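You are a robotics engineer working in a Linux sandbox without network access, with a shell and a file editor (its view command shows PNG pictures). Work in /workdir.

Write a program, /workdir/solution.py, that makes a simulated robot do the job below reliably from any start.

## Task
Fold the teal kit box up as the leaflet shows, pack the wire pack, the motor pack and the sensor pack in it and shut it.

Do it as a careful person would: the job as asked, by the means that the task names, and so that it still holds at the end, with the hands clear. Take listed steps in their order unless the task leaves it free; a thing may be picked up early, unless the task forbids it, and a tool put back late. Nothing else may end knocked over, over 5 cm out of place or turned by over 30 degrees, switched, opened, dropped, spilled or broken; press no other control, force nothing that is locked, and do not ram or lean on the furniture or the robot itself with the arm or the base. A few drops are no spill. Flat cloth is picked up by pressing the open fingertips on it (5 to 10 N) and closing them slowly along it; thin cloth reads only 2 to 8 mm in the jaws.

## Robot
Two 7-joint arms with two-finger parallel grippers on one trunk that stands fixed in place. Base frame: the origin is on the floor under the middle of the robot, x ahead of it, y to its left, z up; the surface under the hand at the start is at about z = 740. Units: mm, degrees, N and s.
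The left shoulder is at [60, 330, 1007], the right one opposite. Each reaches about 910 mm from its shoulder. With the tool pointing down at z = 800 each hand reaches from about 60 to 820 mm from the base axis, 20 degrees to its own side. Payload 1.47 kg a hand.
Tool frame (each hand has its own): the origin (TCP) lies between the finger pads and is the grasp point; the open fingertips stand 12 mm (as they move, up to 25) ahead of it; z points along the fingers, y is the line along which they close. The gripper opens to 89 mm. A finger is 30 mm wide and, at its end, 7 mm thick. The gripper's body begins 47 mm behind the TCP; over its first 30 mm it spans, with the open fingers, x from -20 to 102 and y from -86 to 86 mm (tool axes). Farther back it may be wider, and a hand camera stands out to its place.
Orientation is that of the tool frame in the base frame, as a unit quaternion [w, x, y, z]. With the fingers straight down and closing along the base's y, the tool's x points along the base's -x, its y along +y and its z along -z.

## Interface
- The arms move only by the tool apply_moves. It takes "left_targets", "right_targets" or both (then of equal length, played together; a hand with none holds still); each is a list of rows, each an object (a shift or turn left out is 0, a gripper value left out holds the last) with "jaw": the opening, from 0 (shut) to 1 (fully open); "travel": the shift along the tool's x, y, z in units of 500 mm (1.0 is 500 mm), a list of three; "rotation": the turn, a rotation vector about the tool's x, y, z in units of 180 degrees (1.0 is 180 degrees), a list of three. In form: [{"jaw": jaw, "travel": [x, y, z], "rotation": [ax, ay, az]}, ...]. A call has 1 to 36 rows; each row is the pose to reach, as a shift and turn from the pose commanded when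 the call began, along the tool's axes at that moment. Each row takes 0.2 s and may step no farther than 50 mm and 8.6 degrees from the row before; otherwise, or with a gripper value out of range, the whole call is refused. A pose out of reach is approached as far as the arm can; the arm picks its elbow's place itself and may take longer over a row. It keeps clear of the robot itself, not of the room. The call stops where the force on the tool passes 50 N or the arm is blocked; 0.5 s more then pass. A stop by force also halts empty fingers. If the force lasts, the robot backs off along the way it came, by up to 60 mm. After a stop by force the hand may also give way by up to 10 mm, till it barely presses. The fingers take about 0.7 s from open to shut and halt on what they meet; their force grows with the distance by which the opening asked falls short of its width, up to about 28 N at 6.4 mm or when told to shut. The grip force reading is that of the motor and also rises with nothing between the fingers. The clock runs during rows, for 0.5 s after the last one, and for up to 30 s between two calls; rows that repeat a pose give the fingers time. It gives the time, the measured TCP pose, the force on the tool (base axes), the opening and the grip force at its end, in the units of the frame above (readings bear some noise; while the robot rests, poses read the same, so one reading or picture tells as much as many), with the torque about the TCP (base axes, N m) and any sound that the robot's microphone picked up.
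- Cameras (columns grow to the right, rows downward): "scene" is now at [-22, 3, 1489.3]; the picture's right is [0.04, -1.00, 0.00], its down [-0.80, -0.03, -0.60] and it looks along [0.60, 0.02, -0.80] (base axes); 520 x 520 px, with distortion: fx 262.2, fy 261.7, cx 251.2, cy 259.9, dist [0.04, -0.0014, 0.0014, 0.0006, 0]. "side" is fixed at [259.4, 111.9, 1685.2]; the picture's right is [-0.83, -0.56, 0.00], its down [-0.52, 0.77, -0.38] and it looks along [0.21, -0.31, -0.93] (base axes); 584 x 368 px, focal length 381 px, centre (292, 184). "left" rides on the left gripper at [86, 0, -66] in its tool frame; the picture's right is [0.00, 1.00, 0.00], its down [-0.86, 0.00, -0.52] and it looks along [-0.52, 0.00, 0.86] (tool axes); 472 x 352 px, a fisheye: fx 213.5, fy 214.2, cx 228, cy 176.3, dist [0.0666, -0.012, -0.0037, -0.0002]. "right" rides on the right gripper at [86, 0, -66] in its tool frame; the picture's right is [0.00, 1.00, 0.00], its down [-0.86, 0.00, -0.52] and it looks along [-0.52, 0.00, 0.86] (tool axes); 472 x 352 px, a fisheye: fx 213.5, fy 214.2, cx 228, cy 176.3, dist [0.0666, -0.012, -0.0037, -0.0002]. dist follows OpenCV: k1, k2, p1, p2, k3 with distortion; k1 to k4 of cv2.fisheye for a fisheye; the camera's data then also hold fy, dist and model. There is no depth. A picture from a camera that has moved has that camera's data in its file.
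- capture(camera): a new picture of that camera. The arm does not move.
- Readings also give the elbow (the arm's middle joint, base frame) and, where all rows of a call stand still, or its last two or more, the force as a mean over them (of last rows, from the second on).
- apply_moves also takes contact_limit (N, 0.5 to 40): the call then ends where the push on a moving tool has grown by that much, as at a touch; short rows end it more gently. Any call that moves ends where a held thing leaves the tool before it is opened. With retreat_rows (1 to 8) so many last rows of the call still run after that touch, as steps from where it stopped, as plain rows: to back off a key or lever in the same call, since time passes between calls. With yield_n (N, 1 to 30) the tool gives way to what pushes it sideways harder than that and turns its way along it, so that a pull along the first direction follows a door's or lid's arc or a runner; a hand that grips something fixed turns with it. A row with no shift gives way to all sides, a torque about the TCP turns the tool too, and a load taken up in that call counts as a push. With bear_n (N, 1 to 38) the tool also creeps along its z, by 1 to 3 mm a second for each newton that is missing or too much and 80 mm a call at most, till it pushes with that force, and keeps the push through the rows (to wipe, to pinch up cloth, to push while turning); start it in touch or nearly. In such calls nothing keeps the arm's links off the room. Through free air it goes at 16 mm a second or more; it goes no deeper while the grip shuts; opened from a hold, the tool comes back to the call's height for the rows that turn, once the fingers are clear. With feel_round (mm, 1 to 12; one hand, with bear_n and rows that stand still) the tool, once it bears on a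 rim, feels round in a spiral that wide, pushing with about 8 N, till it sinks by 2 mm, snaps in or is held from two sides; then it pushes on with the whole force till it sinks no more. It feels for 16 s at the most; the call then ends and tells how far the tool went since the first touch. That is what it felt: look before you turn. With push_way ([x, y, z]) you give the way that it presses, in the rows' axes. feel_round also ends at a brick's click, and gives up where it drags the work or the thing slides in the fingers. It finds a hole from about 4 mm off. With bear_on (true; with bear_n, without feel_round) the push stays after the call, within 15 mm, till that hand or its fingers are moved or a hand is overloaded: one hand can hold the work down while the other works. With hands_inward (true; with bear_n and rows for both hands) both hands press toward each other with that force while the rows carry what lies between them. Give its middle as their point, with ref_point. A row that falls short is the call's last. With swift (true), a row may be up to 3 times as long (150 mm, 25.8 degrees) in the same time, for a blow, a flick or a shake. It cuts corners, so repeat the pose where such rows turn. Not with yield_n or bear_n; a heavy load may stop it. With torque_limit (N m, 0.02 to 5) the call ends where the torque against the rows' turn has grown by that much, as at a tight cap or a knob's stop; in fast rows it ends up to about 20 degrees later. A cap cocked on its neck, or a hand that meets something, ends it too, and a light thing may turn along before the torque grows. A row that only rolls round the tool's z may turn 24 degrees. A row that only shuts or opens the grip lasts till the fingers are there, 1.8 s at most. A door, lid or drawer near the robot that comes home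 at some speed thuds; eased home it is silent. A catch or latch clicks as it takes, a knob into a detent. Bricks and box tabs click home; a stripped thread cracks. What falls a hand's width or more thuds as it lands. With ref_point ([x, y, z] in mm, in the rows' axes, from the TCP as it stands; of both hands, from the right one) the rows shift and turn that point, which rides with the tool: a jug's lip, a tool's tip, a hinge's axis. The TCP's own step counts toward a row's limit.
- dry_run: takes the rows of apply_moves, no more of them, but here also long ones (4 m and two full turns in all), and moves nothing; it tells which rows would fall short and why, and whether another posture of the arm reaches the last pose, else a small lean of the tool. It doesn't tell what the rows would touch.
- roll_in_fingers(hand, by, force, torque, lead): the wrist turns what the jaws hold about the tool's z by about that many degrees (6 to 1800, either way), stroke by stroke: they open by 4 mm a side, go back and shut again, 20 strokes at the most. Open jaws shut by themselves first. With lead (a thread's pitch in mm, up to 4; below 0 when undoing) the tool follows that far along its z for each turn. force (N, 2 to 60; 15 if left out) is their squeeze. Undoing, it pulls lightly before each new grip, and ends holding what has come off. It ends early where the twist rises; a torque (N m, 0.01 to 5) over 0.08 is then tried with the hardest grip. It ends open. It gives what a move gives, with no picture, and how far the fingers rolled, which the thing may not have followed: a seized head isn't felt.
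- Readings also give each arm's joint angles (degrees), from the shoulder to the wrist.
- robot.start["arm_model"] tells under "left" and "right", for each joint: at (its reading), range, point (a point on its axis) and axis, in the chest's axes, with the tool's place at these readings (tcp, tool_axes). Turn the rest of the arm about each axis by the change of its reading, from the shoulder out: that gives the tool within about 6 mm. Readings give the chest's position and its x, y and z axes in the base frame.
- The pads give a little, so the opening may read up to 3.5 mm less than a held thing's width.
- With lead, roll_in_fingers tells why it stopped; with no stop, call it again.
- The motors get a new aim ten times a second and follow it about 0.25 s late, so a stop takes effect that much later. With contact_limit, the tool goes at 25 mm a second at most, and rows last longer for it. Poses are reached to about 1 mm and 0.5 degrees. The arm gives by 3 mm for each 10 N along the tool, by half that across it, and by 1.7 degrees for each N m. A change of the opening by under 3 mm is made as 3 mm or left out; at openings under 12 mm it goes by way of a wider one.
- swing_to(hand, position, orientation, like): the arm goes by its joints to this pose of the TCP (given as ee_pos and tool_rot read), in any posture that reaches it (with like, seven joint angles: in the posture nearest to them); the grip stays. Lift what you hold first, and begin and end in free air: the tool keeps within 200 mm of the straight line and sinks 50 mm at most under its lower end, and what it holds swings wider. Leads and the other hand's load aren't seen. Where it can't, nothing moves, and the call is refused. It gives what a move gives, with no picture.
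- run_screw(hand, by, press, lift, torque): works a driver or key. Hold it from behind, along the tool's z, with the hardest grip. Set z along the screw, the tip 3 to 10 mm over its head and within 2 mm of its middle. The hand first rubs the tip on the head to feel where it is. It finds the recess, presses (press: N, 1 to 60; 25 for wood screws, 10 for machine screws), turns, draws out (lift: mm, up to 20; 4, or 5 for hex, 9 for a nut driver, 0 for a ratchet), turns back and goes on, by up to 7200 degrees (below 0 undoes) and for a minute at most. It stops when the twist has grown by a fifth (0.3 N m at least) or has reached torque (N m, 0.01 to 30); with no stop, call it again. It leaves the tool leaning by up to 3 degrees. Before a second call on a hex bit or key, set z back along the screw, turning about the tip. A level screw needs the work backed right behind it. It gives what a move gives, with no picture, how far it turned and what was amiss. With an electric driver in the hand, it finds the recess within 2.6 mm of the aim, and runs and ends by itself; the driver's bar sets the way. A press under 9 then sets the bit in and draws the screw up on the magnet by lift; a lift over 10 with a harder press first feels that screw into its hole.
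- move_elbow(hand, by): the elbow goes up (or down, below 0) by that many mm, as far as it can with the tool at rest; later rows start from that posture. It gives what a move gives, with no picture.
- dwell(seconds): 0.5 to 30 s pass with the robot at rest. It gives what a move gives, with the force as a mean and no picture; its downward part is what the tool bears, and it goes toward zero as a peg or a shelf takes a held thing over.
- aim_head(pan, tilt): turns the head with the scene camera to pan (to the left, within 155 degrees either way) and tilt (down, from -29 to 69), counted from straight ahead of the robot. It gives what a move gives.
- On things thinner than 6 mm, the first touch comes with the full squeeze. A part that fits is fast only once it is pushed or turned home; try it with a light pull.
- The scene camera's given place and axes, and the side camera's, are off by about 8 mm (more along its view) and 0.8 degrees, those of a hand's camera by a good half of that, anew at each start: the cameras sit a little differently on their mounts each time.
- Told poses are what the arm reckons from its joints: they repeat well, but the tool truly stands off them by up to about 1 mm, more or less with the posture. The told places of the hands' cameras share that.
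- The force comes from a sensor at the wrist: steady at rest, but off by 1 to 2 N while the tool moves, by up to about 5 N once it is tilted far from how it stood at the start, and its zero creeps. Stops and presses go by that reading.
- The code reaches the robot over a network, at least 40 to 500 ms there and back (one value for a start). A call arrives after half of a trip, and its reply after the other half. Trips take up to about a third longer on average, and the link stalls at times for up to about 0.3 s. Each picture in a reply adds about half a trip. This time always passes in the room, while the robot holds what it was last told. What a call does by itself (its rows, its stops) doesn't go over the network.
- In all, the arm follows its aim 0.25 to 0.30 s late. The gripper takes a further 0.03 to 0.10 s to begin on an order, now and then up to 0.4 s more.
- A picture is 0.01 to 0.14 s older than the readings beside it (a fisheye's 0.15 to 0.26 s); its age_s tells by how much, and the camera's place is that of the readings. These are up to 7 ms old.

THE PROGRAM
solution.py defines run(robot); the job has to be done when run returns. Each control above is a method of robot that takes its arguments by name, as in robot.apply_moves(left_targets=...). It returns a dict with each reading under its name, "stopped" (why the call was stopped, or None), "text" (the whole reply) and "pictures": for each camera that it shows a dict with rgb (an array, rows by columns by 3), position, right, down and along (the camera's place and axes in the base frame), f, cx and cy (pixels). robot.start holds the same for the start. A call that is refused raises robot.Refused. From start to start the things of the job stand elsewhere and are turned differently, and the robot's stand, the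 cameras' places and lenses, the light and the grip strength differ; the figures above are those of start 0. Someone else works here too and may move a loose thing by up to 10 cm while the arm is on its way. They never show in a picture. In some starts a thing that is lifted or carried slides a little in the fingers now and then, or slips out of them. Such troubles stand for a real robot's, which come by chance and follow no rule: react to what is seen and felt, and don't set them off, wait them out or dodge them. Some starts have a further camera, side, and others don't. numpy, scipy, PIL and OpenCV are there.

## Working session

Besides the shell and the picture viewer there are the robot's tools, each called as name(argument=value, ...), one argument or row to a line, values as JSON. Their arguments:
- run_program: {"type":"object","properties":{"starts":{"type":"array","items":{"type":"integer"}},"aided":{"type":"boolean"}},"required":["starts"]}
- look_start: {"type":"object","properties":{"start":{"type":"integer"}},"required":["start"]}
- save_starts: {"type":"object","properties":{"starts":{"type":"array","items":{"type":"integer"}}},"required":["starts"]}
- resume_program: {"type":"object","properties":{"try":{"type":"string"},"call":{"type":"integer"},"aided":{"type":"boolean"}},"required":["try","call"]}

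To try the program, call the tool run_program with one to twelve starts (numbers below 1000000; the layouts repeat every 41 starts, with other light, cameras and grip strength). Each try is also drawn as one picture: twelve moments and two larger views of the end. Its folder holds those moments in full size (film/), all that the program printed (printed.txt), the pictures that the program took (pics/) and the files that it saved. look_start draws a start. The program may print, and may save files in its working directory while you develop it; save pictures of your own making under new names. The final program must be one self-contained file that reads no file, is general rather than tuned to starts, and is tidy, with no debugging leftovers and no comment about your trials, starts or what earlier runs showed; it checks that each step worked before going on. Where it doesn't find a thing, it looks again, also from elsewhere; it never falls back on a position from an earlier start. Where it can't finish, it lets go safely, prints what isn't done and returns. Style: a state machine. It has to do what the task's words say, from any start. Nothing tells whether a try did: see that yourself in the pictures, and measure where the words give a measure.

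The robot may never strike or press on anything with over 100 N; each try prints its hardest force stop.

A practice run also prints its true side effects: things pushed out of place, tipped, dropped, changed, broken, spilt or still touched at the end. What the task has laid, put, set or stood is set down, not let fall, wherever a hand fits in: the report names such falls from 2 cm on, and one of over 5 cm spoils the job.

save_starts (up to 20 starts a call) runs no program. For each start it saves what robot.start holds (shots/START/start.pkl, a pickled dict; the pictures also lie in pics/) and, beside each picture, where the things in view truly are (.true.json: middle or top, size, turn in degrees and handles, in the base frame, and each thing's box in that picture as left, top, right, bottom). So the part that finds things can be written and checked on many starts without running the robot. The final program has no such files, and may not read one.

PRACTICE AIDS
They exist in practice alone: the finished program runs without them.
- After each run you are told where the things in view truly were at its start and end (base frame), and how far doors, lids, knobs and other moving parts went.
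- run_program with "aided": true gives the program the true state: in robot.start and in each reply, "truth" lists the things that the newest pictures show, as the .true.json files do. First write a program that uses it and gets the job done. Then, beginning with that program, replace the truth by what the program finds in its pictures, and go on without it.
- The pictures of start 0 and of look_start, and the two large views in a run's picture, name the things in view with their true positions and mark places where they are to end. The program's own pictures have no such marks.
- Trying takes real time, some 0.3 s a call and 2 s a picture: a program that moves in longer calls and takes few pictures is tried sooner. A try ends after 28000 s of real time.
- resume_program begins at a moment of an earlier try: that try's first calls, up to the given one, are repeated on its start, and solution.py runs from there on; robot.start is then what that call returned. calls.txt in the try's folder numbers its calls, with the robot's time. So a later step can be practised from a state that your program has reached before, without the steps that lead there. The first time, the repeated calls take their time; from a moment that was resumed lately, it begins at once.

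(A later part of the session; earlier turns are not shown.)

```bash
cd /workdir && cp -r src dev/src_042 && ./L2 042 21 32 34 36 27
```

```text
== 042_start21:  survey#0 librate#6 z741.3 err(0.2 -0.6 0.3)  d_sides#33
  !#39 stopped in row 12 (right): force on tool passed its limit at 50 N ; 
  SETBACK #39 stopped in row 12 (right hand): the force on the tool passed its limit at 50 N (the readings are
 recover#39 d_sides#45 [FS=75] [FS=92 FBE=-31 FFE=-32] pick:wR pick:mL slide (410 -101 -1) [NS=85] rn_ears#170 [NS=83 FS=86] [NS=83 FS=85] l_front#220 [WT=82] k_front#249 [FW=51]
  SETBACK #323 the inner wall's tabs didn't catch
 recover#323
  look #328 (416 -112 -1) err(0.8 -0.3 0.6) ag0.96 WT=90/84.9
 d_sides#328 rn_ears#328 l_front#328 k_front#328 <click, click> [FW=88] pack#362 pick:wR pick:mL pick:sR d_wings#406 slide (410 29 2)
  glance #424 err(-3.3 1.1 0.7) ag0.91
 [NWG=77]
  glance #457 err(-3.1 0.7 0.8) ag0.84
 [NWG=92] [FWG=91] ld_flap#499 [FLAP=64] ise_lid#529 [BW=32 LID=-0] hut_lid#548
  SETBACK #558 the hand found no hold
 recover#558
  look #564 (410 33 4) err(0.7 -1.5 1.2) ag0.58
 ise_lid#564 hut_lid#564
  SETBACK #574 stopped in row 24 (right hand): the force on the tool passed its limit at 50 N (the readings ar
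 recover#574
  look #581 (407 84 3) err(0.5 -1.2 0.6) ag0.87 BW=26/44.7 LID=33/26.1
 ise_lid#581
  glance #584 err(-0.1 1.8 1.1) ag0.48
 slide (419 64 2) hut_lid#593 check#618
  look #622 (419 79 3) err(0.8 -0.6 1.3) ag0.80 FLAP=101/90.5
 ise_lid#622
  glance #625 err(2.8 -1.0 -0.7) ag0.46
  SETBACK #627 a finger landed on the wall
 recover#627 ise_lid#633
  glance #636 err(3.5 -1.0 -1.3) ag0.43
  SETBACK #638 a finger landed on the wall
 recover#638 ise_lid#644
  glance #647 err(-0.6 -2.5 0.2) ag0.42
  SETBACK #649 a finger landed on the wall
 recover#649 ise_lid#655
  glance #658 err(3.6 -1.4 -1.2) ag0.40
  SETBACK #660 a finger landed on the wall
 recover#660 ise_lid#666
  glance #669 err(3.6 -1.0 -1.0) ag0.44
  SETBACK #671 a finger landed on the wall
 recover#671 ise_lid#677
  glance #680 err(3.5 -1.0 -1.4) ag0.45
  SETBACK #682 a finger landed on the wall
 recover#682
END 1535s cpu 32s FW=89.4 WT=94.9 IW=84.3 BW=85.8 LID=76.6 FLAP=90.5 NS=89.8 NWG=90.6 NBE=89.3 NFE=89.6 FS=89.8 FWG=89.3 FBE=89.3 FFE=89.6
== 042_start27:  survey#0 librate#6 z739.7 err(0.6 1.4 -0.1)  d_sides#33 [NS=86] slide (498 -104 0) [FS=87] rn_ears#112 [NS=84 FS=83] [NS=86 FS=82] l_front#163 [WT=86] k_front#193 <click, click> [FW=90] pack#259 pick:wL pick:mR
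  SETBACK #294 the grip on the sensor pack failed
 recover#294 pack#300
  !#301 left row 12: arm is stretched; short by 6 mm and 1 degrees)
  SETBACK #303 a hand can't get to its place
 recover#303 pack#310
  SETBACK #313 a hand can't get to its place
 recover#313 pack#320
  SETBACK #324 a hand can't get to its place
 recover#324 pack#332
  SETBACK #335 a hand can't get to its place
 recover#335 pack#342
  SETBACK #345 a hand can't get to its place
 recover#345 pack#352
  SETBACK #355 a hand can't get to its place
 recover#355 pack#362
  SETBACK #365 a hand can't get to its place
 recover#365
END 830s cpu 15s FW=89.5 WT=81.9 IW=97.2 FLAP=0.1 NS=88.9 NWG=0.1 NBE=81 NFE=89.6 FS=89.3 FWG=0.1 FBE=81.7 FFE=89.6
== 042_start32:  survey#0 librate#6 z739.5 err(-0.1 -0.1 0.0)  d_sides#33 [FS=86] pick:sL pick:wR pick:mL
  SETBACK #101 stopped in row 4 (left hand): the held thing left the tool; the commanded pose is now the measu
 recover#101 d_sides#107 pick:mL slide (409 -88 -6) [NS=86] rn_ears#166 [NS=84 FS=84] [NS=84 FS=81] l_front#215 [WT=84] k_front#242 <click, click> [FW=89] pack#288 pick:wR pick:mR pick:sR d_wings#332 slide (404 7 0) [NWG=90] [FWG=92] ld_flap#405
  glance #413 err(-0.1 -0.5 -0.2) ag0.49
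 [FLAP=55] ise_lid#434 slide (429 7 0)
  look #464 (428 8 -0) err(-0.4 -1.4 -0.1) ag0.81 LID=6/0.2
 hut_lid#464
  SETBACK #474 the hand found no hold
 recover#474
  look #480 (434 15 3) err(-0.2 -1.8 0.6) ag0.59
 ise_lid#480 slide (434 17 0)
  look #492 (434 17 0) err(-0.1 -1.7 0.4) ag0.60
 hut_lid#492 check#517
  look #521 (436 30 -0) err(0.3 -4.6 -0.0) ag0.79 
 ise_lid#521 hut_lid#521
  glance #524 err(1.1 -3.3 0.1) ag0.42
  !#531 stopped in row 24 (right): force on tool passed its limit at 62 N ; 
  SETBACK #531 stopped in row 24 (right hand): the force on the tool passed its limit at 62 N (the readings ar
 recover#531
  SETBACK #538 the box isn't where it was
  SETBACK #545 the box isn't where it was
  SETBACK #550 the box isn't where it was
  SETBACK #555 the box isn't where it was
  SETBACK #561 the box isn't where it was
  SETBACK #566 the box isn't where it was
  SETBACK #571 the box isn't where it was
  SETBACK #577 the box isn't where it was
END 1120s cpu 31s FW=89.4 WT=86.3 IW=92.8 BW=51.3 LID=51 FLAP=59.2 NS=89.1 NWG=89.3 NBE=86.5 NFE=89.6 FS=88.9 FWG=89.7 FBE=86.4 FFE=89.6
== 042_start34:  survey#0 librate#6 z740.1 err(-0.0 0.8 -0.1)  d_sides#32 [FS=88] pick:wL pick:mL pick:sL slide (409 -83 -3) [NS=84] rn_ears#150 pick:mR [NS=81 FS=84] [NS=83 FS=85] l_front#213 [WT=83] k_front#241 <click, click> [FW=89] pack#290 pick:wL pick:mR pick:sR d_wings#335 slide (409 2 0)
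  !#353 left row 6: arm would meet other arm; short by 8 mm and 0 degrees)
  SETBACK #355 a hand can't get to its place
 recover#355 d_wings#363 [NWG=91] [FWG=91] ld_flap#425 [FLAP=53] ise_lid#456 slide (429 2 0)
  look #486 (428 2 -0) err(-0.8 -0.1 0.4) ag0.82 BW=19/31.4 LID=22/0.2
 hut_lid#486 check#511
  look #515 (426 14 0) err(-0.6 -1.4 0.5) ag0.96 BW=52/57.0
 ise_lid#515 hut_lid#515
  !#525 stopped in row 24 (right): force on tool passed its limit at 60 N ; 
  SETBACK #525 stopped in row 24 (right hand): the force on the tool passed its limit at 60 N (the readings ar
 recover#525
  SETBACK #532 the box isn't where it was
  look #538 (427 21 -0) err(-0.3 4.6 -0.0) ag0.75 
 ise_lid#538 hut_lid#538
  SETBACK #547 stopped in row 24 (right hand): the force on the tool passed its limit at 59 N (the readings ar
 recover#547
  look #554 (428 23 -1) err(-0.3 5.6 0.3) ag0.72 BW=46/50.5
 ise_lid#554 hut_lid#554
  glance #557 err(-1.0 2.1 -1.3) ag0.49
  SETBACK #564 stopped in row 24 (right hand): the force on the tool passed its limit at 58 N (the readings ar
 recover#564
  look #571 (429 24 -1) err(-0.2 4.6 0.2) ag0.71 
 ise_lid#571 hut_lid#571
  glance #574 err(-0.2 1.5 -0.2) ag0.45
  SETBACK #581 stopped in row 24 (right hand): the force on the tool passed its limit at 55 N (the readings ar
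 recover#581
  SETBACK #588 the box isn't where it was
  SETBACK #594 the box isn't where it was
  SETBACK #599 the box isn't where it was
  SETBACK #605 the box isn't where it was
  SETBACK #610 the box isn't where it was
END 1338s cpu 32s FW=89.4 WT=87.6 IW=91.6 BW=50.5 LID=44.7 FLAP=67.7 NS=89.1 NWG=84.9 NBE=86.5 NFE=89.6 FS=89.1 FWG=85.7 FBE=86.5 FFE=89.6
== 042_start36:  survey#0 librate#6 z739.7 err(-1.1 0.1 0.1)  d_sides#33 [FS=86] pick:wR pick:mL
  SETBACK #100 the grip on the sensor pack failed
 recover#100 d_sides#106 pick:sL slide (403 -81 -3) pick:sR [NS=86] rn_ears#180 [NS=83 FS=87] [NS=83 FS=87] l_front#229 [WT=83] k_front#257 <click, click> [FW=89] pack#307 pick:wR pick:mL pick:sR d_wings#351 slide (403 9 0) [NWG=89] [FWG=92] ld_flap#426
  look #456 (402 9 0) err(-0.7 -0.2 0.1) ag0.93 FLAP=43/52.5
  SETBACK #464 the box has moved
 recover#464 ld_flap#471
  SETBACK #479 the box has moved
 recover#479 ld_flap#486
  SETBACK #494 the box has moved
 recover#494 ld_flap#502
  SETBACK #511 the box has moved
 recover#511 ld_flap#518
  SETBACK #527 the box has moved
 recover#527 ld_flap#534
  SETBACK #542 the box has moved
 recover#542 ld_flap#549
  SETBACK #557 the box has moved
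 recover#557 ld_flap#564
  SETBACK #572 the box has moved
 recover#572 ld_flap#579
  SETBACK #587 the box has moved
 recover#587
END 1141s cpu 31s FW=89.5 WT=84.4 IW=94.7 FLAP=52.5 NS=89.2 NWG=88.6 NBE=80.3 NFE=89.6 FS=88.9 FWG=91.3 FBE=85.1 FFE=89.6
```

```bash
cd /workdir && for s in 1 13 19 2 16 21 32 34; do echo "== $s"; grep -o "'calls': [0-9]*, 'state': '[a-z_]*'" runs/042_start$s/states.txt | sed "s/'calls': //; s/, 'state'//; s/'//g" | tr '\n' ' ' | sed 's/: /:/g' | cut -c1-900; echo; done
```

```text
== 1
0:survey 6:calibrate 35:fold_sides 41:recover 47:fold_sides 143:fold_sides 243:fold_sides 243:turn_ears 267:turn_ears 292:turn_ears 292:roll_front 321:roll_front 321:lock_front 372:pack 387:pack 401:pack 409:recover 415:pack 429:pack 429:fold_wings 471:fold_wings 504:fold_wings 522:fold_wings 522:fold_flap 553:fold_flap 553:raise_lid 585:raise_lid 585:shut_lid 609:check 

== 13
0:survey 6:calibrate 32:fold_sides 65:fold_sides 71:recover 77:fold_sides 162:fold_sides 162:turn_ears 187:turn_ears 211:turn_ears 211:roll_front 238:roll_front 238:lock_front 266:recover 274:fold_sides 274:turn_ears 274:roll_front 274:lock_front 303:pack 318:pack 332:pack 348:pack 348:fold_wings 368:recover 376:fold_wings 406:fold_wings 438:fold_wings 438:fold_flap 467:fold_flap 467:raise_lid 499:raise_lid 499:shut_lid 524:check 

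== 19
0:survey 6:calibrate 32:fold_sides 64:fold_sides 150:fold_sides 150:turn_ears 175:turn_ears 199:turn_ears 199:roll_front 226:roll_front 226:lock_front 277:pack 292:pack 306:pack 320:pack 320:fold_wings 362:fold_wings 392:fold_wings 392:fold_flap 421:fold_flap 421:raise_lid 451:raise_lid 451:shut_lid 476:check 

== 2
0:survey 6:calibrate 33:fold_sides 66:fold_sides 136:fold_sides 136:turn_ears 160:turn_ears 184:turn_ears 184:roll_front 212:roll_front 212:lock_front 257:pack 272:pack 287:pack 302:pack 302:fold_wings 345:fold_wings 377:fold_wings 377:fold_flap 409:fold_flap 409:raise_lid 439:raise_lid 439:shut_lid 464:check 

== 16
0:survey 6:calibrate 32:fold_sides 65:fold_sides 134:fold_sides 134:turn_ears 159:turn_ears 184:turn_ears 184:roll_front 217:roll_front 217:lock_front 261:pack 276:pack 281:recover 287:pack 301:pack 315:pack 315:fold_wings 359:fold_wings 391:fold_wings 391:fold_flap 421:fold_flap 421:raise_lid 453:raise_lid 453:shut_lid 478:check 

== 21
0:survey 6:calibrate 33:fold_sides 39:recover 45:fold_sides 78:fold_sides 99:fold_sides 170:fold_sides 170:turn_ears 195:turn_ears 220:turn_ears 220:roll_front 249:roll_front 249:lock_front 323:recover 328:fold_sides 328:turn_ears 328:roll_front 328:lock_front 362:pack 377:pack 392:pack 406:pack 406:fold_wings 450:fold_wings 467:fold_wings 499:fold_wings 499:fold_flap 529:fold_flap 529:raise_lid 548:raise_lid 548:shut_lid 558:recover 564:raise_lid 564:shut_lid 574:recover 581:raise_lid 593:shut_lid 618:check 622:raise_lid 627:recover 633:raise_lid 638:recover 644:raise_lid 649:recover 655:raise_lid 660:recover 666:raise_lid 671:recover 677:raise_lid 682:recover 

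== 32
0:survey 6:calibrate 33:fold_sides 66:fold_sides 101:recover 107:fold_sides 166:fold_sides 166:turn_ears 191:turn_ears 215:turn_ears 215:roll_front 242:roll_front 242:lock_front 288:pack 303:pack 317:pack 332:pack 332:fold_wings 374:fold_wings 405:fold_wings 405:fold_flap 434:fold_flap 434:raise_lid 464:raise_lid 464:shut_lid 474:recover 480:raise_lid 492:shut_lid 517:check 521:raise_lid 521:shut_lid 531:recover 538:recover 545:recover 550:recover 555:recover 561:recover 566:recover 571:recover 

== 34
0:survey 6:calibrate 32:fold_sides 66:fold_sides 150:fold_sides 150:turn_ears 189:turn_ears 213:turn_ears 213:roll_front 241:roll_front 241:lock_front 290:pack 305:pack 320:pack 335:pack 335:fold_wings 355:recover 363:fold_wings 395:fold_wings 425:fold_wings 425:fold_flap 456:fold_flap 456:raise_lid 486:raise_lid 486:shut_lid 511:check 515:raise_lid 515:shut_lid 525:recover 532:recover 538:raise_lid 538:shut_lid 547:recover 554:raise_lid 554:shut_lid 564:recover 571:raise_lid 571:shut_lid 581:recover 588:recover 594:recover 599:recover 605:recover 
```

```bash
cd /workdir && echo 19; ./T 042_start19 440 477 'BW|LID|FLAP|NWG|FWG|NBE|FBE' b; echo 34; ./T 042_start34 487 526 'BW|LID|FLAP|NWG|FWG|NBE|FBE' b
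```

```text
19
#440 R(-80 -192 17) F(-1 -2 0) o23 b(0 0 -1) FLAP=54 NWG=91 FBE=80
#441 R(-82 -192 17) F(-1 -2 0) o3 b(0 0 0) FLAP=54 NWG=90 FBE=80
#442 R(-82 -93 121) F(1 -3 2) o3 b(1 2 -1) BW=70 LID=4 FLAP=54 NWG=89 NBE=88 FBE=88
#444 R(-82 -157 87) F(1 0 0) o3 b(2 1 0) FLAP=54 NWG=90 NBE=85 FBE=84
#445 R(-83 -158 87) F(1 0 0) o24 b(2 1 0) FLAP=54 NWG=90 NBE=84 FBE=84
#446 R(-82 -158 157) F(0 -1 0) o24 b(2 2 -1) BW=32 FLAP=54 NWG=90 FBE=84
#447 L(52 7 113) F(0 0 -1) o0 b(2 1 0) BW=32 FLAP=54 NWG=90 FBE=84
#448 L(2 78 175) F(0 0 0) o17 R(-7 -166 233) F(0 -1 0) o21 b(2 2 -1) FLAP=54 NWG=90 FWG=90
#449 L(-3 83 180) F(0 1 -1) o20 R(1 -166 240) F(0 -1 0) o21 b(2 2 -1) FLAP=54 NWG=90 FWG=90
#452 L(72 57 114) F(0 1 0) o5 R(2 -265 191) F(-1 -2 0) o5 b(0 1 0) FLAP=54 NWG=90 FWG=90 FBE=84
#453 L(87 45 103) F(0 0 0) o0 R(-1 -291 180) F(-2 -2 0) o0 b(0 1 0) FLAP=54 NWG=90 FWG=90 FBE=84
#455 L(86 46 70) F(0 1 -1) o0 b(0 0 0) BW=32 FLAP=54 FBE=84
#456 L(85 46 67) F(0 0 0) o0 b(0 0 0) BW=32 FLAP=54 FBE=84
#457 L(86 48 63) F(-2 2 14) o0 b(0 0 0) BW=32 FLAP=54 FBE=84
#458 L(86 48 63) F(-1 0 22) o0 b(0 0 0) BW=32 FLAP=54 FBE=84
#459 L(86 48 63) F(-1 1 25) o0 b(1 0 0) BW=32 FLAP=54 FBE=84
#460 R(0 -214 67) F(-2 -2 0) o0 b(1 0 0) FLAP=54 NWG=90 FWG=90 FBE=84
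#461 R(-1 -28 100) F(-2 -3 2) o0 b(1 1 0) BW=90 LID=43 FLAP=54 NWG=90 NBE=90 FWG=90
#462 R(-1 -52 61) F(-2 -3 0) o80 b(1 1 0) BW=90 LID=46 NWG=90 NBE=90 FWG=90 FBE=90
#463 L(86 48 74) F(0 1 0) o0 b(0 1 0) BW=90 LID=46 FLAP=54 NWG=90 NBE=90 FWG=90 FBE=90
#464 L(85 136 105) F(0 1 0) o0 b(0 3 0) BW=90 LID=45 FLAP=54 NWG=90 NBE=90 FWG=90 FBE=90
#465 R(0 -51 54) F(0 -2 2) o76 b(1 5 0) BW=90 LID=61 FLAP=54 NWG=90 NBE=90 FWG=90 FBE=90
#466 L(-1 146 131) F(0 1 -1) o0 b(1 5 0) BW=90 LID=61 FLAP=54 NWG=90 NBE=90 FWG=90 FBE=90
#467 L(-1 83 99) F(0 1 0) o0 b(0 5 0) BW=90 LID=60 FLAP=57 NWG=90 NBE=90 FWG=90 FBE=90
#468 L(-1 55 80) F(1 4 -1) o0 b(1 4 0) BW=84 LID=68 FLAP=107 NWG=90 NBE=89 FBE=89
#469 L(-1 58 73) F(0 4 -1) o0 R(0 -50 54) F(-1 -4 5) o75 b(1 4 0) BW=85 LID=71 FLAP=108 NWG=90 NBE=89 FBE=89
#470 L(-1 60 67) F(0 5 -1) o0 R(0 -48 52) F(-1 -3 5) o75 b(1 4 0) BW=85 LID=74 FLAP=108 NWG=90 NBE=89 FBE=89
#471 L(-2 63 58) F(0 4 -2) o0 R(0 -47 50) F(0 -3 5) o73 b(1 4 0) BW=86 LID=78 FLAP=105 NWG=90 NBE=89 FBE=89
#472 L(-1 149 109) F(0 1 0) o0 b(0 7 0) BW=86 LID=79 FLAP=93 NWG=90 NBE=89 FWG=90 FBE=89
#473 R(1 -49 40) F(-2 -1 5) o65 b(1 6 0) BW=88 LID=95 FLAP=85 NWG=90 NBE=90 FWG=89 FBE=90
#475 R(-1 -54 43) F(0 -1 0) o75 b(1 6 0) BW=88 LID=95 FLAP=83 NWG=90 NBE=90 FWG=89 FBE=90
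#476 R(-1 -103 144) F(-1 -1 0) o75 b(0 6 0) BW=88 LID=95 FLAP=83 NWG=90 NBE=90 FBE=90
34
#487 L(71 58 115) F(1 0 1) o5 R(4 -264 191) F(-2 1 0) o4 b(1 0 0) FLAP=52 NWG=90 FWG=90 FBE=84
#488 L(86 46 103) F(1 -1 0) o0 R(1 -290 180) F(-3 1 0) o0 b(1 0 0) FLAP=52 NWG=90 FWG=90 FBE=84
#490 L(86 47 71) F(1 -1 0) o0 b(1 -1 0) BW=31 FLAP=52 FBE=84
#491 L(85 47 68) F(1 -1 0) o0 b(1 -1 0) BW=31 FLAP=52 FBE=84
#492 L(85 48 64) F(-1 0 16) o0 b(1 -1 0) BW=31 FLAP=52 FBE=83
#493 L(85 48 63) F(0 0 24) o0 b(1 -1 0) BW=31 FLAP=52 FBE=83
#494 L(85 48 63) F(0 0 27) o0 b(1 -1 0) BW=31 FLAP=52 FBE=83
#495 R(-1 -212 68) F(-3 1 1) o0 b(1 -1 0) FLAP=52 NWG=90 FWG=90 FBE=83
#496 R(-2 -27 103) F(-3 1 3) o0 b(1 -1 0) BW=90 LID=43 FLAP=52 NWG=90 NBE=90 FWG=90
#497 R(-2 -50 63) F(-2 0 1) o80 b(1 -1 0) BW=90 LID=46 NWG=90 NBE=90 FWG=90 FBE=90
#498 L(84 48 75) F(1 -1 0) o0 b(1 0 0) BW=90 LID=45 FLAP=52 NWG=90 NBE=90 FWG=90 FBE=90
#499 L(85 138 105) F(1 -1 0) o0 b(1 0 0) BW=90 LID=45 FLAP=52 NWG=90 NBE=90 FWG=90 FBE=90
#500 R(-2 -49 57) F(-2 0 2) o77 b(1 3 0) BW=90 LID=59 FLAP=52 NWG=90 NBE=90 FWG=90 FBE=90
#501 L(1 148 130) F(1 0 1) o0 b(1 3 0) BW=90 LID=59 FLAP=52 NWG=90 NBE=90 FWG=90 FBE=90
#502 L(0 84 100) F(1 1 0) o0 b(0 3 0) BW=90 LID=58 FLAP=60 NWG=90 NBE=90 FWG=90 FBE=90
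#503 L(-1 54 81) F(0 3 0) o0 b(1 3 0) BW=90 LID=59 FLAP=115 NWG=90 NBE=90 FBE=90
#504 L(-1 56 75) F(1 2 0) o0 R(-1 -49 56) F(-3 -2 4) o75 b(1 3 0) BW=90 LID=62 FLAP=116 NWG=90 NBE=90 FBE=90
#505 L(-2 59 68) F(1 3 0) o0 R(-2 -48 54) F(-3 -2 5) o73 b(1 3 0) BW=90 LID=67 FLAP=117 NWG=90 NBE=90 FBE=90
#506 L(-2 61 60) F(0 2 0) o0 R(-2 -47 52) F(-2 -1 5) o73 b(1 3 0) BW=90 LID=71 FLAP=116 NWG=90 NBE=90 FBE=90
#507 L(-2 151 110) F(1 0 1) o0 b(1 3 0) BW=90 LID=71 FLAP=96 NWG=90 NBE=90 FWG=90 FBE=90
#508 R(0 -46 46) F(0 0 8) o69 b(2 4 0) BW=86 LID=76 FLAP=90 NWG=90 NBE=89 FWG=90 FBE=89
#510 R(0 -58 47) F(-3 1 3) o78 b(-1 11 0) BW=86 LID=76 FLAP=90 NWG=90 NBE=89 FWG=90 FBE=89
#511 R(0 -108 146) F(-2 1 0) o76 b(-1 12 0) BW=57 LID=49 FLAP=68 NWG=90 NBE=87 FWG=90
#513 L(1 72 180) F(1 0 1) o20 R(1 -177 241) F(-2 1 0) o20 b(-1 12 0) LID=45 FLAP=68 NWG=90 FWG=90
#516 L(71 56 116) F(1 0 0) o4 R(3 -268 191) F(-2 1 0) o5 b(1 1 0) LID=45 FLAP=68 FWG=90 FBE=86
#517 L(85 46 104) F(1 -1 0) o0 R(1 -291 180) F(-2 1 0) o0 b(1 1 0) BW=50 LID=45 FLAP=68 FWG=90 FBE=86
#519 L(86 49 71) F(1 -1 0) o0 b(0 -1 0) BW=50 LID=45 FLAP=68 FWG=90 FBE=86
#520 L(86 49 68) F(1 -1 0) o0 b(0 -1 0) BW=50 LID=45 FLAP=68 FWG=90 FBE=86
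#521 L(85 49 63) F(-1 0 16) o0 b(0 -1 -1) BW=50 LID=45 FWG=90 FBE=86
#522 L(85 49 63) F(-1 -1 24) o0 b(0 -1 -1) BW=50 LID=45 FWG=90 FBE=86
#523 L(85 49 63) F(1 -1 27) o0 b(0 -1 -1) BW=50 LID=45 FWG=90 FBE=86
#524 R(2 -213 68) F(-2 0 0) o0 b(0 -1 0) BW=50 LID=45 NWG=90 FWG=90 FBE=86
#525 R(2 -31 125) F(-3 0 2) o0 b(1 0 0) BW=71 LID=57 FLAP=68 NWG=89 FWG=89 FBE=88
#526 L(84 95 149) F(1 -1 0) o0 b(1 0 0) BW=71 LID=56 FLAP=68 NWG=89 NBE=88 FWG=89 FBE=88
```

```bash
cd /workdir && echo 21; ./T 042_start21 549 618 'BW|LID|FLAP|NWG|FWG|NBE|FBE' b
```

```text
21
#549 L(71 57 116) F(0 1 0) o4 R(5 -264 192) F(0 0 1) o4 b(0 0 0) FLAP=63 NWG=90 FWG=90 FBE=84
#550 L(87 46 104) F(0 1 0) o0 R(2 -290 181) F(0 0 2) o0 b(0 0 0) FLAP=63 NWG=90 FWG=90 FBE=84
#552 L(84 46 73) F(0 1 0) o0 b(1 1 0) BW=31 FLAP=63 FBE=84
#553 L(86 46 69) F(1 2 0) o0 b(1 1 0) BW=31 FLAP=63 FBE=84
#554 L(83 46 62) F(1 1 10) o0 b(1 1 0) BW=31 FLAP=63 FBE=84
#555 L(79 45 56) F(1 -2 12) o0 T1 b(2 1 0) BW=30 FLAP=63 FBE=83
#556 L(78 43 52) F(2 -3 14) o0 T5 b(2 2 0) BW=29 FLAP=63 FBE=83
#557 L(77 41 52) F(2 -2 22) o0 T2 b(2 2 0) BW=28 FLAP=63 FBE=83
#558 L(77 39 51) F(1 -3 25) o0 b(2 2 0) BW=28 FLAP=63 NBE=84 FBE=84
#559 L(78 83 152) F(0 1 -1) o0 b(1 3 0) FLAP=63 NWG=90 FWG=90 FBE=84
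#560 L(0 225 332) F(0 1 0) o41 R(-21 -294 332) F(0 0 0) o40 b(1 3 0) BW=28 FLAP=63 NWG=90 NBE=84 FWG=90
#562 L(-4 83 180) F(0 1 0) o20 R(-4 -169 240) F(0 0 0) o20 b(1 3 1) FLAP=63 NWG=90 FWG=90
#565 L(71 58 116) F(0 1 0) o6 R(8 -266 193) F(1 0 1) o4 b(-1 2 -1) FLAP=63 NWG=90 FWG=90 FBE=84
#566 L(86 46 106) F(1 2 0) o0 R(8 -291 182) F(0 0 2) o0 b(-1 2 -1) FLAP=63 NWG=90 FWG=90 FBE=84
#568 L(86 48 71) F(1 1 0) o0 b(0 1 -1) BW=28 FLAP=63 FBE=84
#569 L(86 48 68) F(0 1 0) o0 b(0 1 -1) BW=28 FLAP=63 FBE=84
#570 L(85 48 63) F(-1 2 13) o0 b(0 1 -1) BW=28 FLAP=63 FBE=84
#571 L(85 48 63) F(-1 2 23) o0 b(0 1 -1) BW=28 FLAP=63 FBE=84
#572 L(85 48 63) F(1 1 25) o0 b(0 1 -1) BW=28 FLAP=63 FBE=84
#573 R(3 -236 72) F(-4 -21 12) o0 b(3 10 -2) FLAP=91 NWG=90 FWG=90 FBE=83
#574 R(4 -47 118) F(0 1 0) o0 b(3 13 -3) BW=73 LID=49 FLAP=63 NWG=90 FWG=90 FBE=89
#575 L(81 91 150) F(1 2 0) o0 b(2 15 -3) BW=72 LID=49 FLAP=63 NWG=90 NBE=88 FWG=90 FBE=88
#576 R(4 -137 151) F(0 0 1) o0 b(1 51 -1) BW=45 LID=33 FLAP=63 NWG=90 FWG=90 FBE=87
#577 L(2 176 330) F(0 0 0) o40 R(-23 -347 331) F(0 0 0) o40 b(1 51 -1) LID=26 FLAP=63 NWG=90 FWG=90
#579 L(-6 84 181) F(0 1 0) o21 R(-4 -165 241) F(0 0 1) o21 b(2 0 1) LID=26 FLAP=63 NWG=90 FWG=90
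#582 L(-81 5 108) F(0 1 0) o30 R(-52 -587 260) F(0 0 0) o38 b(0 1 -1) BW=31 LID=26 NWG=90 NBE=84 FBE=85
#583 L(-87 -2 101) F(0 1 0) o30 R(-56 -623 262) F(0 0 0) o41 b(0 1 -1) BW=31 LID=26 NWG=90 NBE=84 FBE=85
#585 L(-87 -2 32) F(0 1 0) o30 b(0 -2 -1) BW=31 LID=26 NWG=90 NBE=84 FBE=85
#586 L(-87 -2 32) F(-1 0 0) o3 b(0 -2 -1) BW=31 LID=26 NWG=90 NBE=84 FBE=85
#587 L(-87 -2 32) F(0 1 0) o3 b(0 2 0) BW=31 LID=26 NWG=90 NBE=84 FBE=85
#588 L(-87 -2 32) F(0 1 0) o30 b(0 2 0) BW=31 LID=26 NWG=90 NBE=84 FBE=85
#589 L(-87 -2 113) F(0 1 0) o30 b(0 2 0) BW=31 LID=26 NWG=90 NBE=84 FBE=85
#590 L(-10 76 177) F(0 1 0) o21 R(-4 -201 245) F(0 0 0) o23 b(0 2 0) LID=26 FLAP=63 NWG=90 FWG=90
#591 L(-3 83 182) F(0 1 0) o21 R(0 -167 243) F(0 0 0) o20 b(0 2 0) LID=26 FLAP=63 NWG=90 FWG=90
#594 L(72 57 117) F(0 1 0) o5 R(4 -266 194) F(1 -1 1) o5 b(0 2 0) LID=26 FLAP=63 NWG=90 FWG=90 FBE=85
#595 L(86 45 106) F(0 2 0) o0 R(3 -293 182) F(1 0 2) o0 b(0 2 0) LID=26 FLAP=63 FWG=90 FBE=85
#597 L(87 45 72) F(1 2 0) o0 b(0 1 0) BW=31 LID=26 FLAP=63 FBE=85
#598 L(87 45 68) F(0 2 -1) o0 b(0 1 0) BW=31 LID=26 FLAP=63 FBE=85
#599 L(86 45 63) F(0 1 15) o0 b(0 1 0) BW=31 LID=26 FLAP=63 FBE=85
#600 L(86 45 63) F(0 2 22) o0 b(0 1 0) BW=31 LID=26 FLAP=63 FBE=85
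#601 L(86 45 63) F(1 0 25) o0 b(0 1 0) BW=31 LID=26 FLAP=63 FBE=85
#602 R(-2 -214 68) F(1 0 2) o0 b(0 1 0) LID=26 FLAP=63 NWG=90 FWG=90 FBE=85
#603 R(1 -28 106) F(1 -2 9) o0 b(0 1 0) BW=78 LID=58 FLAP=63 NWG=91 FWG=90 FBE=91
#604 R(0 -52 64) F(0 -1 2) o80 b(0 1 0) BW=89 LID=47 NWG=91 NBE=90 FWG=90 FBE=90
#605 L(86 45 75) F(1 1 0) o0 b(0 1 0) BW=89 LID=47 FLAP=63 NWG=91 NBE=90 FWG=90 FBE=90
#606 L(85 135 105) F(0 2 -1) o0 b(0 1 0) BW=89 LID=47 FLAP=63 NWG=91 NBE=90 FWG=90 FBE=90
#607 R(0 -49 57) F(1 0 3) o76 b(0 3 0) BW=90 LID=59 FLAP=63 NWG=91 NBE=90 FWG=90 FBE=90
#608 L(0 147 131) F(0 1 0) o0 b(0 3 0) BW=90 LID=59 FLAP=63 NWG=91 NBE=90 FWG=90 FBE=90
#609 L(2 83 102) F(0 1 0) o0 b(0 4 0) BW=90 LID=59 FLAP=63 NWG=91 NBE=90 FWG=90 FBE=90
#610 L(1 55 83) F(0 4 0) o0 b(0 4 0) BW=87 LID=62 FLAP=110 NWG=91 NBE=89 FBE=89
#611 L(0 56 76) F(-1 4 0) o0 R(0 -49 56) F(0 -3 4) o74 b(0 4 0) BW=86 LID=68 FLAP=111 NWG=91 NBE=89 FBE=89
#612 L(0 59 70) F(0 4 -1) o0 R(0 -48 55) F(-1 -2 5) o74 b(0 4 0) BW=85 LID=72 FLAP=107 NWG=91 NBE=89 FBE=89
#613 L(-1 62 61) F(0 4 -1) o0 R(0 -46 52) F(0 -2 5) o72 b(1 3 0) BW=86 LID=76 FLAP=104 NWG=91 NBE=89 FBE=89
#614 L(0 150 112) F(0 1 0) o0 b(1 5 0) BW=86 LID=76 FLAP=91 NWG=91 NBE=89 FWG=90 FBE=89
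#615 R(1 -43 56) F(-7 -3 27) o72 b(1 6 0) BW=86 LID=77 FLAP=90 NWG=91 NBE=89 FWG=90 FBE=89
#617 R(-1 -59 48) F(-1 -1 3) o77 b(0 14 0) BW=86 LID=77 FLAP=91 NWG=91 NBE=89 FWG=90 FBE=89
#618 R(0 -110 146) F(0 0 0) o76 b(0 14 0) BW=86 LID=77 FLAP=90 NWG=91 NBE=89 FBE=89
```

```bash
cd /workdir && echo 13; ./T 042_start13 255 300 'FW|WT|IW|NS|FS|NFE|FFE' | cut -c1-120; echo 21; ./T 042_start21 268 292 'FW|WT|IW|NS|FS|NFE|FFE' | cut -c1-120;  ./T 042_start21 314 358 'FW|WT|IW|NS|FS|NFE|FFE' | cut -c1-120
```

```text
13
#255 L(1 71 47) F(0 8 3) o87  FW=35 WT=90 IW=4 NS=83 NFE=81 FS=82 FFE=80
#256 L(1 67 53) F(-1 9 4) o88  FW=43 WT=90 IW=4 NS=83 NFE=81 FS=82 FFE=80
#257 L(1 60 59) F(0 7 5) o87  FW=53 WT=90 IW=4 NS=82 NFE=82 FS=82 FFE=81
#258 L(1 75 42) F(-2 8 4) o87  FW=28 WT=90 IW=4 NS=82 NFE=81 FS=82 FFE=81
#259 L(0 104 45) F(-1 0 0) o85  FW=23 WT=85 IW=4 NS=82 NFE=81 FS=82 FFE=81
#260 L(0 99 34) F(-1 0 0) o85  FW=23 WT=85 IW=4 NS=82 NFE=81 FS=82 FFE=81
#261 L(1 36 68) F(0 4 -2) o86  FW=92 WT=69 IW=3 NS=83 NFE=107 FS=83 FFE=107
#262 L(1 50 53) F(-4 4 8) o43  FW=92 WT=70 IW=10 NS=84 NFE=114 FS=84 FFE=114
#263 L(0 50 52) F(-7 7 19) o44  FW=92 WT=64 IW=24 NS=84 NFE=114 FS=84 FFE=114
#264 L(1 51 50) F(-12 6 33) o41  FW=92 WT=61 IW=30 NS=85 NFE=114 FS=85 FFE=114
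#265 L(1 52 48) F(-16 4 44) o40  FW=92 WT=57 IW=38 NS=86 NFE=113 FS=86 FFE=113
#266 L(1 54 41) F(2 5 -1) o32  FW=90 WT=90 IW=47 NS=89 NFE=90 FS=89 FFE=90
#267 L(-1 45 150) F(0 0 0) o30  FW=52 WT=73 IW=37 NS=85 NFE=83 FS=86 FFE=85
#268 R(-3 -61 147) F(-1 0 0) o0  FW=51 WT=73 IW=37 NS=85 NFE=83 FS=86 FFE=85
#269 L(3 317 329) F(0 0 0) o41 R(42 -196 327) F(-1 0 1) o40  WT=73 IW=37 FS=86
#270 L(3 318 329) F(0 0 0) o41 R(43 -200 330) F(-2 0 1) o40  WT=73 IW=37 FS=86
#272 L(-3 86 179) F(-1 0 0) o20 R(10 -156 180) F(-1 0 1) o21  FW=51 WT=73 IW=37 NS=85 NFE=83 FS=86 FFE=85
#275 L(1 159 130) F(-1 0 0) o46 R(0 -41 95) F(-1 0 1) o0  FW=51 WT=73 IW=37 NS=85 NFE=83 FS=86 FFE=85
#276 R(0 -40 12) F(-1 0 1) o0  FW=51 WT=73 IW=37 NS=85 NFE=83 FS=86 FFE=85
#277 R(0 -41 9) F(-1 0 1) o0  FW=51 WT=73 IW=37 NS=85 NFE=83 FS=86 FFE=85
#278 R(-2 -41 3) F(-5 0 23) o0  FW=51 WT=73 IW=37 NS=85 NFE=83 FS=86 FFE=84
#279 R(-2 -41 3) F(-5 -2 37) o0  FW=51 WT=73 IW=37 NS=85 NFE=83 FS=86 FFE=84
#281 L(1 97 35) F(-1 0 2) o85  FW=52 WT=74 IW=37 NS=86 NFE=84 FS=86 FFE=84
#282 L(1 36 67) F(-1 5 -1) o86  FW=91 WT=64 IW=35 NS=86 NFE=96 FS=86 FFE=96
#283 L(1 51 49) F(-1 4 2) o44  FW=91 WT=64 IW=35 NS=86 NFE=96 FS=86 FFE=96
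#284 L(1 52 42) F(-1 4 5) o42  FW=91 WT=64 IW=43 NS=86 NFE=96 FS=86 FFE=96
#285 L(2 57 32) F(0 3 0) o33  FW=89 WT=82 IW=47 NS=88 NFE=91 FS=88 FFE=91
#286 L(2 57 32) F(1 3 1) o33 R(-1 -41 3) F(-5 -6 41) o0  FW=89 WT=82 IW=47 NS=88 NFE=91 FS=88 FFE=91
#287 L(2 60 25) F(1 2 3) o26  FW=90 WT=96 IW=52 NS=90 NFE=90 FS=90 FFE=90
#288 L(1 65 23) F(0 0 2) o31  FW=89 WT=97 IW=58 NS=90 NFE=90 FS=90 FFE=90
#289 L(2 66 23) F(-2 1 8) o28  FW=89 WT=97 IW=62 NS=90 NFE=90 FS=90 FFE=90
#290 L(1 66 24) F(-3 3 7) o21  FW=91 WT=78 IW=88 NS=89 NFE=92 FS=90 FFE=92
#291 L(1 69 24) F(-3 6 9) o15  FW=91 WT=69 IW=107 NS=89 NFE=91 FS=90 FFE=91
#292 L(1 69 24) F(-2 5 8) o12  FW=90 WT=70 IW=110 NS=89 NFE=90 FS=90 FFE=90
#293 L(1 69 24) F(-2 5 7) o10  FW=90 WT=70 IW=110 NS=89 NFE=90 FS=90 FFE=90
#294 L(1 69 24) F(-2 2 4) o10  FW=90 WT=70 IW=110 NS=89 NFE=90 FS=90 FFE=90
#295 L(1 70 24) F(1 3 5) o12  FW=90 WT=77 IW=104 NS=89 NFE=90 FS=90 FFE=90
#296 L(-40 70 22) F(-1 0 0) o26  FW=90 WT=82 IW=97 NS=89 NFE=90 FS=90 FFE=90
#297 L(-40 70 21) F(1 2 0) o13  FW=90 WT=83 IW=98 NS=89 NFE=90 FS=90 FFE=90
#298 L(0 67 22) F(-1 0 0) o50  FW=90 WT=83 IW=96 NS=89 NFE=90 FS=90 FFE=90
#299 L(0 66 112) F(-1 0 0) o50  FW=90 WT=83 IW=96 NS=89 NFE=90 FS=90 FFE=90
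#300 R(-1 -40 101) F(-1 0 1) o0  FW=90 WT=83 IW=96 NS=89 NFE=90 FS=90 FFE=90
21
#268 L(1 66 53) F(0 8 3) o86  FW=45 WT=86 IW=1 NS=83 NFE=81 FS=84 FFE=83
#269 L(1 59 59) F(-1 8 6) o86  FW=54 WT=86 IW=1 NS=82 NFE=82 FS=84 FFE=83
#270 L(1 74 42) F(-2 11 6) o87  FW=29 WT=86 IW=1 NS=82 NFE=81 FS=84 FFE=83
#271 L(1 103 47) F(0 1 0) o85  FW=24 WT=84 IW=1 NS=82 NFE=81 FS=84 FFE=83
#272 L(1 97 35) F(0 1 0) o85  FW=24 WT=84 IW=1 NS=82 NFE=81 FS=84 FFE=83
#273 L(1 36 69) F(-2 5 -1) o86  FW=91 WT=72 NS=83 NFE=108 FS=85 FFE=101
#274 L(2 51 53) F(-1 5 5) o43  FW=92 WT=76 IW=4 NS=85 NFE=112 FS=85 FFE=112
#275 L(2 51 51) F(-3 8 16) o42  FW=91 WT=75 IW=13 NS=86 NFE=112 FS=86 FFE=112
#276 L(2 52 47) F(-6 9 26) o38  FW=91 WT=83 IW=12 NS=90 NFE=114 FS=90 FFE=114
#277 L(2 53 46) F(-5 6 36) o37  FW=91 WT=84 IW=13 NS=91 NFE=114 FS=91 FFE=114
#278 L(3 64 30) F(1 6 14) o36  FW=91 WT=91 IW=3 NS=91 NFE=111 FS=92 FFE=112
#279 L(3 66 30) F(0 6 15) o32  FW=91 WT=92 IW=3 NS=91 NFE=111 FS=92 FFE=110
#280 L(3 66 29) F(2 4 10) o32  FW=91 WT=92 IW=2 NS=91 NFE=110 FS=92 FFE=108
#281 L(3 66 29) F(2 3 10) o32  FW=91 WT=93 IW=2 NS=92 NFE=110 FS=92 FFE=96
#282 L(3 67 29) F(2 2 8) o32  FW=89 WT=94 IW=2 NS=91 NFE=107 FS=92 FFE=90
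#283 L(3 67 28) F(2 2 8) o32  FW=88 WT=96 IW=2 NS=91 NFE=104 FS=92 FFE=90
#284 L(3 68 28) F(2 1 6) o32  FW=86 WT=97 IW=2 NS=90 NFE=89 FS=92 FFE=90
#285 L(3 68 27) F(0 7 11) o32  FW=90 WT=98 IW=3 NS=90 NFE=90 FS=91 FFE=91
#286 L(3 67 27) F(1 3 7) o32  FW=90 WT=97 IW=3 NS=90 NFE=90 FS=91 FFE=91
#287 L(3 66 27) F(1 1 6) o32  FW=90 WT=97 IW=3 NS=90 NFE=90 FS=91 FFE=90
#288 L(3 66 27) F(1 1 4) o32  FW=90 WT=97 IW=3 NS=90 NFE=90 FS=91 FFE=90
#289 L(3 67 27) F(1 1 4) o32  FW=88 WT=97 IW=3 NS=90 NFE=90 FS=91 FFE=90
#290 L(3 67 27) F(1 1 4) o32  FW=87 WT=97 IW=3 NS=90 NFE=89 FS=91 FFE=90
#291 L(3 68 27) F(-1 8 11) o32  FW=90 WT=98 IW=3 NS=90 NFE=91 FS=91 FFE=91
#292 L(3 67 27) F(-1 4 8) o32  FW=90 WT=97 IW=3 NS=90 NFE=91 FS=91 FFE=91
#314 L(-42 77 25) F(1 0 5) o33 R(-3 -35 4) F(-3 -6 42) o0  FW=78 WT=97 IW=4 NS=90 NFE=89 FS=91 FFE=89
#315 L(-42 77 25) F(1 0 5) o33  FW=78 WT=97 IW=4 NS=90 NFE=89 FS=91 FFE=89
#316 L(36 78 25) F(-1 -1 5) o33  FW=78 WT=96 IW=7 NS=90 NFE=89 FS=91 FFE=89
#317 L(35 78 25) F(-2 -1 4) o33  FW=78 WT=96 IW=7 NS=90 NFE=89 FS=91 FFE=89
#318 L(-3 76 26) F(2 1 4) o54  FW=71 WT=100 IW=4 NS=90 NFE=89 FS=91 FFE=89
#319 L(-3 76 115) F(0 1 0) o50  FW=52 WT=85 IW=3 NS=86 NFE=84 FS=91 FFE=88
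#320 R(-3 -35 102) F(0 -1 0) o0  FW=52 WT=85 IW=3 NS=86 NFE=84 FS=91 FFE=88
#321 L(-5 93 181) F(0 1 0) o19 R(2 -157 180) F(0 0 1) o19  FW=52 WT=85 IW=3 NS=86 NFE=84 FS=91 FFE=88
#324 L(-23 371 331) F(0 0 0) o38 R(-12 -147 332) F(0 0 0) o39  IW=3 NS=86 NFE=84 FS=91
#326 L(-4 85 181) F(0 1 0) o20 R(2 -166 182) F(1 0 0) o21  FW=52 WT=85 IW=3 NS=86 NFE=84 FS=91 FFE=88
#329 L(-1 160 131) F(0 0 0) o46 R(1 -41 96) F(0 0 1) o0  FW=52 WT=85 IW=3 NS=86 NFE=84 FS=91 FFE=88
#330 R(1 -40 14) F(0 0 0) o0  FW=52 WT=85 IW=3 NS=86 NFE=84 FS=91 FFE=88
#331 R(1 -40 11) F(0 0 1) o0  FW=52 WT=85 IW=3 NS=86 NFE=84 FS=91 FFE=88
#332 R(0 -41 4) F(-6 0 25) o0  FW=52 WT=85 IW=3 NS=86 NFE=84 FS=91 FFE=88
#333 R(0 -41 4) F(-1 -1 32) o0  FW=52 WT=85 IW=3 NS=86 NFE=84 FS=91 FFE=88
#335 L(-1 97 36) F(0 1 1) o86  FW=53 WT=100 IW=4 NS=86 NFE=84 FS=91 FFE=88
#336 L(0 37 69) F(-1 5 -2) o86  FW=90 WT=78 IW=2 NS=86 NFE=102 FS=91 FFE=90
#337 L(-1 51 50) F(0 4 0) o43  FW=90 WT=83 IW=3 NS=88 NFE=99 FS=91 FFE=91
#338 L(0 53 43) F(0 4 3) o40  FW=90 WT=96 IW=4 NS=90 NFE=94 FS=91 FFE=90
#339 L(0 55 37) F(-1 4 8) o36  FW=90 WT=99 IW=14 NS=91 NFE=92 FS=91 FFE=90
#340 L(0 59 31) F(-1 5 11) o28  FW=90 WT=99 IW=34 NS=91 NFE=91 FS=91 FFE=90
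#341 L(-1 61 28) F(-2 3 11) o32  FW=90 WT=99 IW=46 NS=91 NFE=90 FS=91 FFE=90
#342 L(-1 64 25) F(2 -1 6) o28  FW=90 WT=99 IW=56 NS=91 NFE=90 FS=91 FFE=90
#343 L(-1 64 25) F(0 0 6) o25  FW=90 WT=97 IW=60 NS=91 NFE=90 FS=91 FFE=90
#344 L(-1 64 26) F(2 -2 5) o24  FW=90 WT=97 IW=60 NS=91 NFE=90 FS=91 FFE=90
#345 L(-1 63 26) F(1 -2 5) o22  FW=90 WT=97 IW=61 NS=91 NFE=90 FS=91 FFE=90
#346 L(-1 64 26) F(0 -2 6) o21  FW=90 WT=96 IW=62 NS=90 NFE=90 FS=91 FFE=90
#347 L(-1 64 27) F(1 -2 4) o20  FW=89 WT=96 IW=63 NS=90 NFE=90 FS=91 FFE=90
#348 L(-2 66 23) F(0 0 4) o28  FW=89 WT=98 IW=61 NS=90 NFE=90 FS=91 FFE=90
#349 L(-2 65 24) F(-1 0 4) o24  FW=90 WT=87 IW=74 NS=90 NFE=90 FS=91 FFE=90
#350 L(-2 66 24) F(-1 -1 4) o20  FW=90 WT=80 IW=85 NS=90 NFE=90 FS=91 FFE=90
#351 L(-2 67 25) F(-2 1 6) o17  FW=91 WT=73 IW=96 NS=90 NFE=92 FS=91 FFE=92
#352 L(-2 67 25) F(-2 4 8) o14  FW=90 WT=69 IW=105 NS=90 NFE=91 FS=91 FFE=91
#353 L(-2 68 25) F(-1 2 5) o10  FW=90 WT=71 IW=109 NS=90 NFE=90 FS=91 FFE=90
#354 L(-2 69 25) F(-1 2 6) o12  FW=90 WT=79 IW=102 NS=90 NFE=90 FS=91 FFE=90
#355 L(-41 70 23) F(0 0 0) o26  FW=90 WT=83 IW=96 NS=89 NFE=90 FS=91 FFE=90
#356 L(-42 69 23) F(1 2 0) o12  FW=90 WT=84 IW=96 NS=89 NFE=90 FS=91 FFE=90
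#357 L(-2 68 23) F(0 0 0) o50  FW=90 WT=84 IW=95 NS=89 NFE=90 FS=91 FFE=90
#358 L(-2 68 112) F(0 0 0) o50  FW=90 WT=84 IW=95 NS=89 NFE=90 FS=91 FFE=90
```

```bash
cd /workdir && cat src/t7.py src/t8.py | cut -c1-260; sed -n 1,30p src/t_sight.py | cut -c1-220; grep -n "support(\|agreement(" src/[a-h]_*.py | cut -c1-160
```

```text
exec(open('/workdir/src/t_sight.py').read())
def states(d): return [eval(l) for l in open(d+'/states.txt')]
for d,a,b in (('039_start22',458,459),('039_start1',567,568)):
    d='/workdir/runs/'+d; s=states(d)[-1]['job']
    T=Table.__new__(Table); T.frame=Frame(*s['table'][0]); T.leaflet=s['table'][1]
    (v1,box,D),(v2,_,_)=lv(d+'/v%04d.pkl'%a),lv(d+'/v%04d.pkl'%b)
    views=[v1,v2]; t=time.time()
    box=fit_box(views,box); box=scan_lid(views,box,T); print({k:box.angles[k] for k in SHUT},time.time()-t)
    box=fit_box(views,box,list(SHUT),reaches=(4,3,2)); B=true_box(D['truth'])
    print({k:(round(box.angles[k]),B.angles[k]) for k in SHUT},agreement(views,box),B.frame.local(box.frame.o))
exec(open('/workdir/src/t_sight.py').read())
d='/workdir/runs/'+sys.argv[1]; ims=[]
for n in sys.argv[2:]:
    v,box,D=lv(d+'/v%04d.pkl'%int(n)); B=true_box(D['truth'])
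    print(n,v.name,'box',B.frame.local(box.frame.o)[:2],wrap(box.frame.yaw-B.frame.yaw),{k:(round(box.angles[k]),B.angles[k]) for k in PANELS if abs(box.angles[k]-B.angles[k])>5},'ag %.2f true %.2f'%(agreement([v],box),agreement([v],B)))
    im=draw(v,B,k=2); ims.append(cv2.resize(im,None,fx=0.6,fy=0.6,interpolation=cv2.INTER_AREA))
sheet(ims,'/workdir/v/a.png',cols=min(3,len(ims)))
import sys,pickle,json,time,glob
src=''.join(open('/workdir/src/'+f).read() for f in ('a_base.py','b_model.py','c_sight.py','d_room.py','e_arms.py'))
exec(src)
from PIL import Image
np.set_printoptions(precision=2,suppress=True,linewidth=200)
def truth(s):
    T={}
    for f in glob.glob('/workdir/shots/%d/pics/*.true.json'%s):
        d=json.load(open(f))
        for t in (d if isinstance(d,list) else d.get('things',d)): T[t['name']]=t
    return T
def draw(view,box,k=2,reach=2):
    im=cv2.resize(np.asarray(view.picture['rgb']),None,fx=k,fy=k,interpolation=cv2.INTER_CUBIC)
    e=view.edges(box,reach); uv=view.camera.project(box.rim(view.camera.eye)[0])[0]
    for i in e.due: cv2.circle(im,tuple(np.round((uv[i]+0.5)*k-0.5).astype(int)),1,(255,255,0) if i in e.which else (255,0,0),-1)
    return im

def true_box(T):
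    b=T['teal kit box']; yaw=b['yaw']-180
    P=[(0,0)];Q=[b['centre'][:2]]
    for n,p in (('front wall',(0,71.5)),('back wall',(0,-71.5)),('left side',(86.5,0)),('right side',(-86.5,0))):
        t=T.get('teal kit box '+n)
        if t: P.append(p); Q.append(t['pivot'][:2])
    P=np.array(P,float);Q=np.array(Q,float)
    if len(P)>=3:
        a=P-P.mean(0);c=Q-Q.mean(0); y2=np.degrees(np.arctan2((a[:,0]*c[:,1]-a[:,1]*c[:,0]).sum(),(a*c).sum()))
        yaw=yaw+np.clip(wrap(y2-yaw),-0.5,0.5)
    o=Q.mean(0)-turn(UP,yaw)[:2,:2]@P.mean(0)
    B=Box(Frame(o[0],o[1],740,yaw))
    for n in PANELS:
src/c_sight.py:181:def support(view, box, panels=PANELS, reach=2):
src/c_sight.py:187:def agreement(views, box, panels=PANELS):
src/c_sight.py:188:    due, found = np.sum([support(view, box, panels) for view in views], 0)
src/c_sight.py:195:        due, found = np.sum([support(view, trial, reach=3) for view in views], 0)
src/f_job.py:43:        need(agreement(views, box) > 0.5, "the box isn't where it was")
src/f_job.py:51:        need(agreement(views, box) > 0.4 and norm(box.frame.o - self.box.frame.o) < 8, "the box has moved")
src/f_job.py:376:            if agreement([self.scene], box) > 0.55:
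src/f_job.py:404:        need(all(agreement([view], box) > 0.5 for view in views), "the views of the blank disagree")
src/f_job.py:572:            if agreement([scene], self.box) < 0.45:
```

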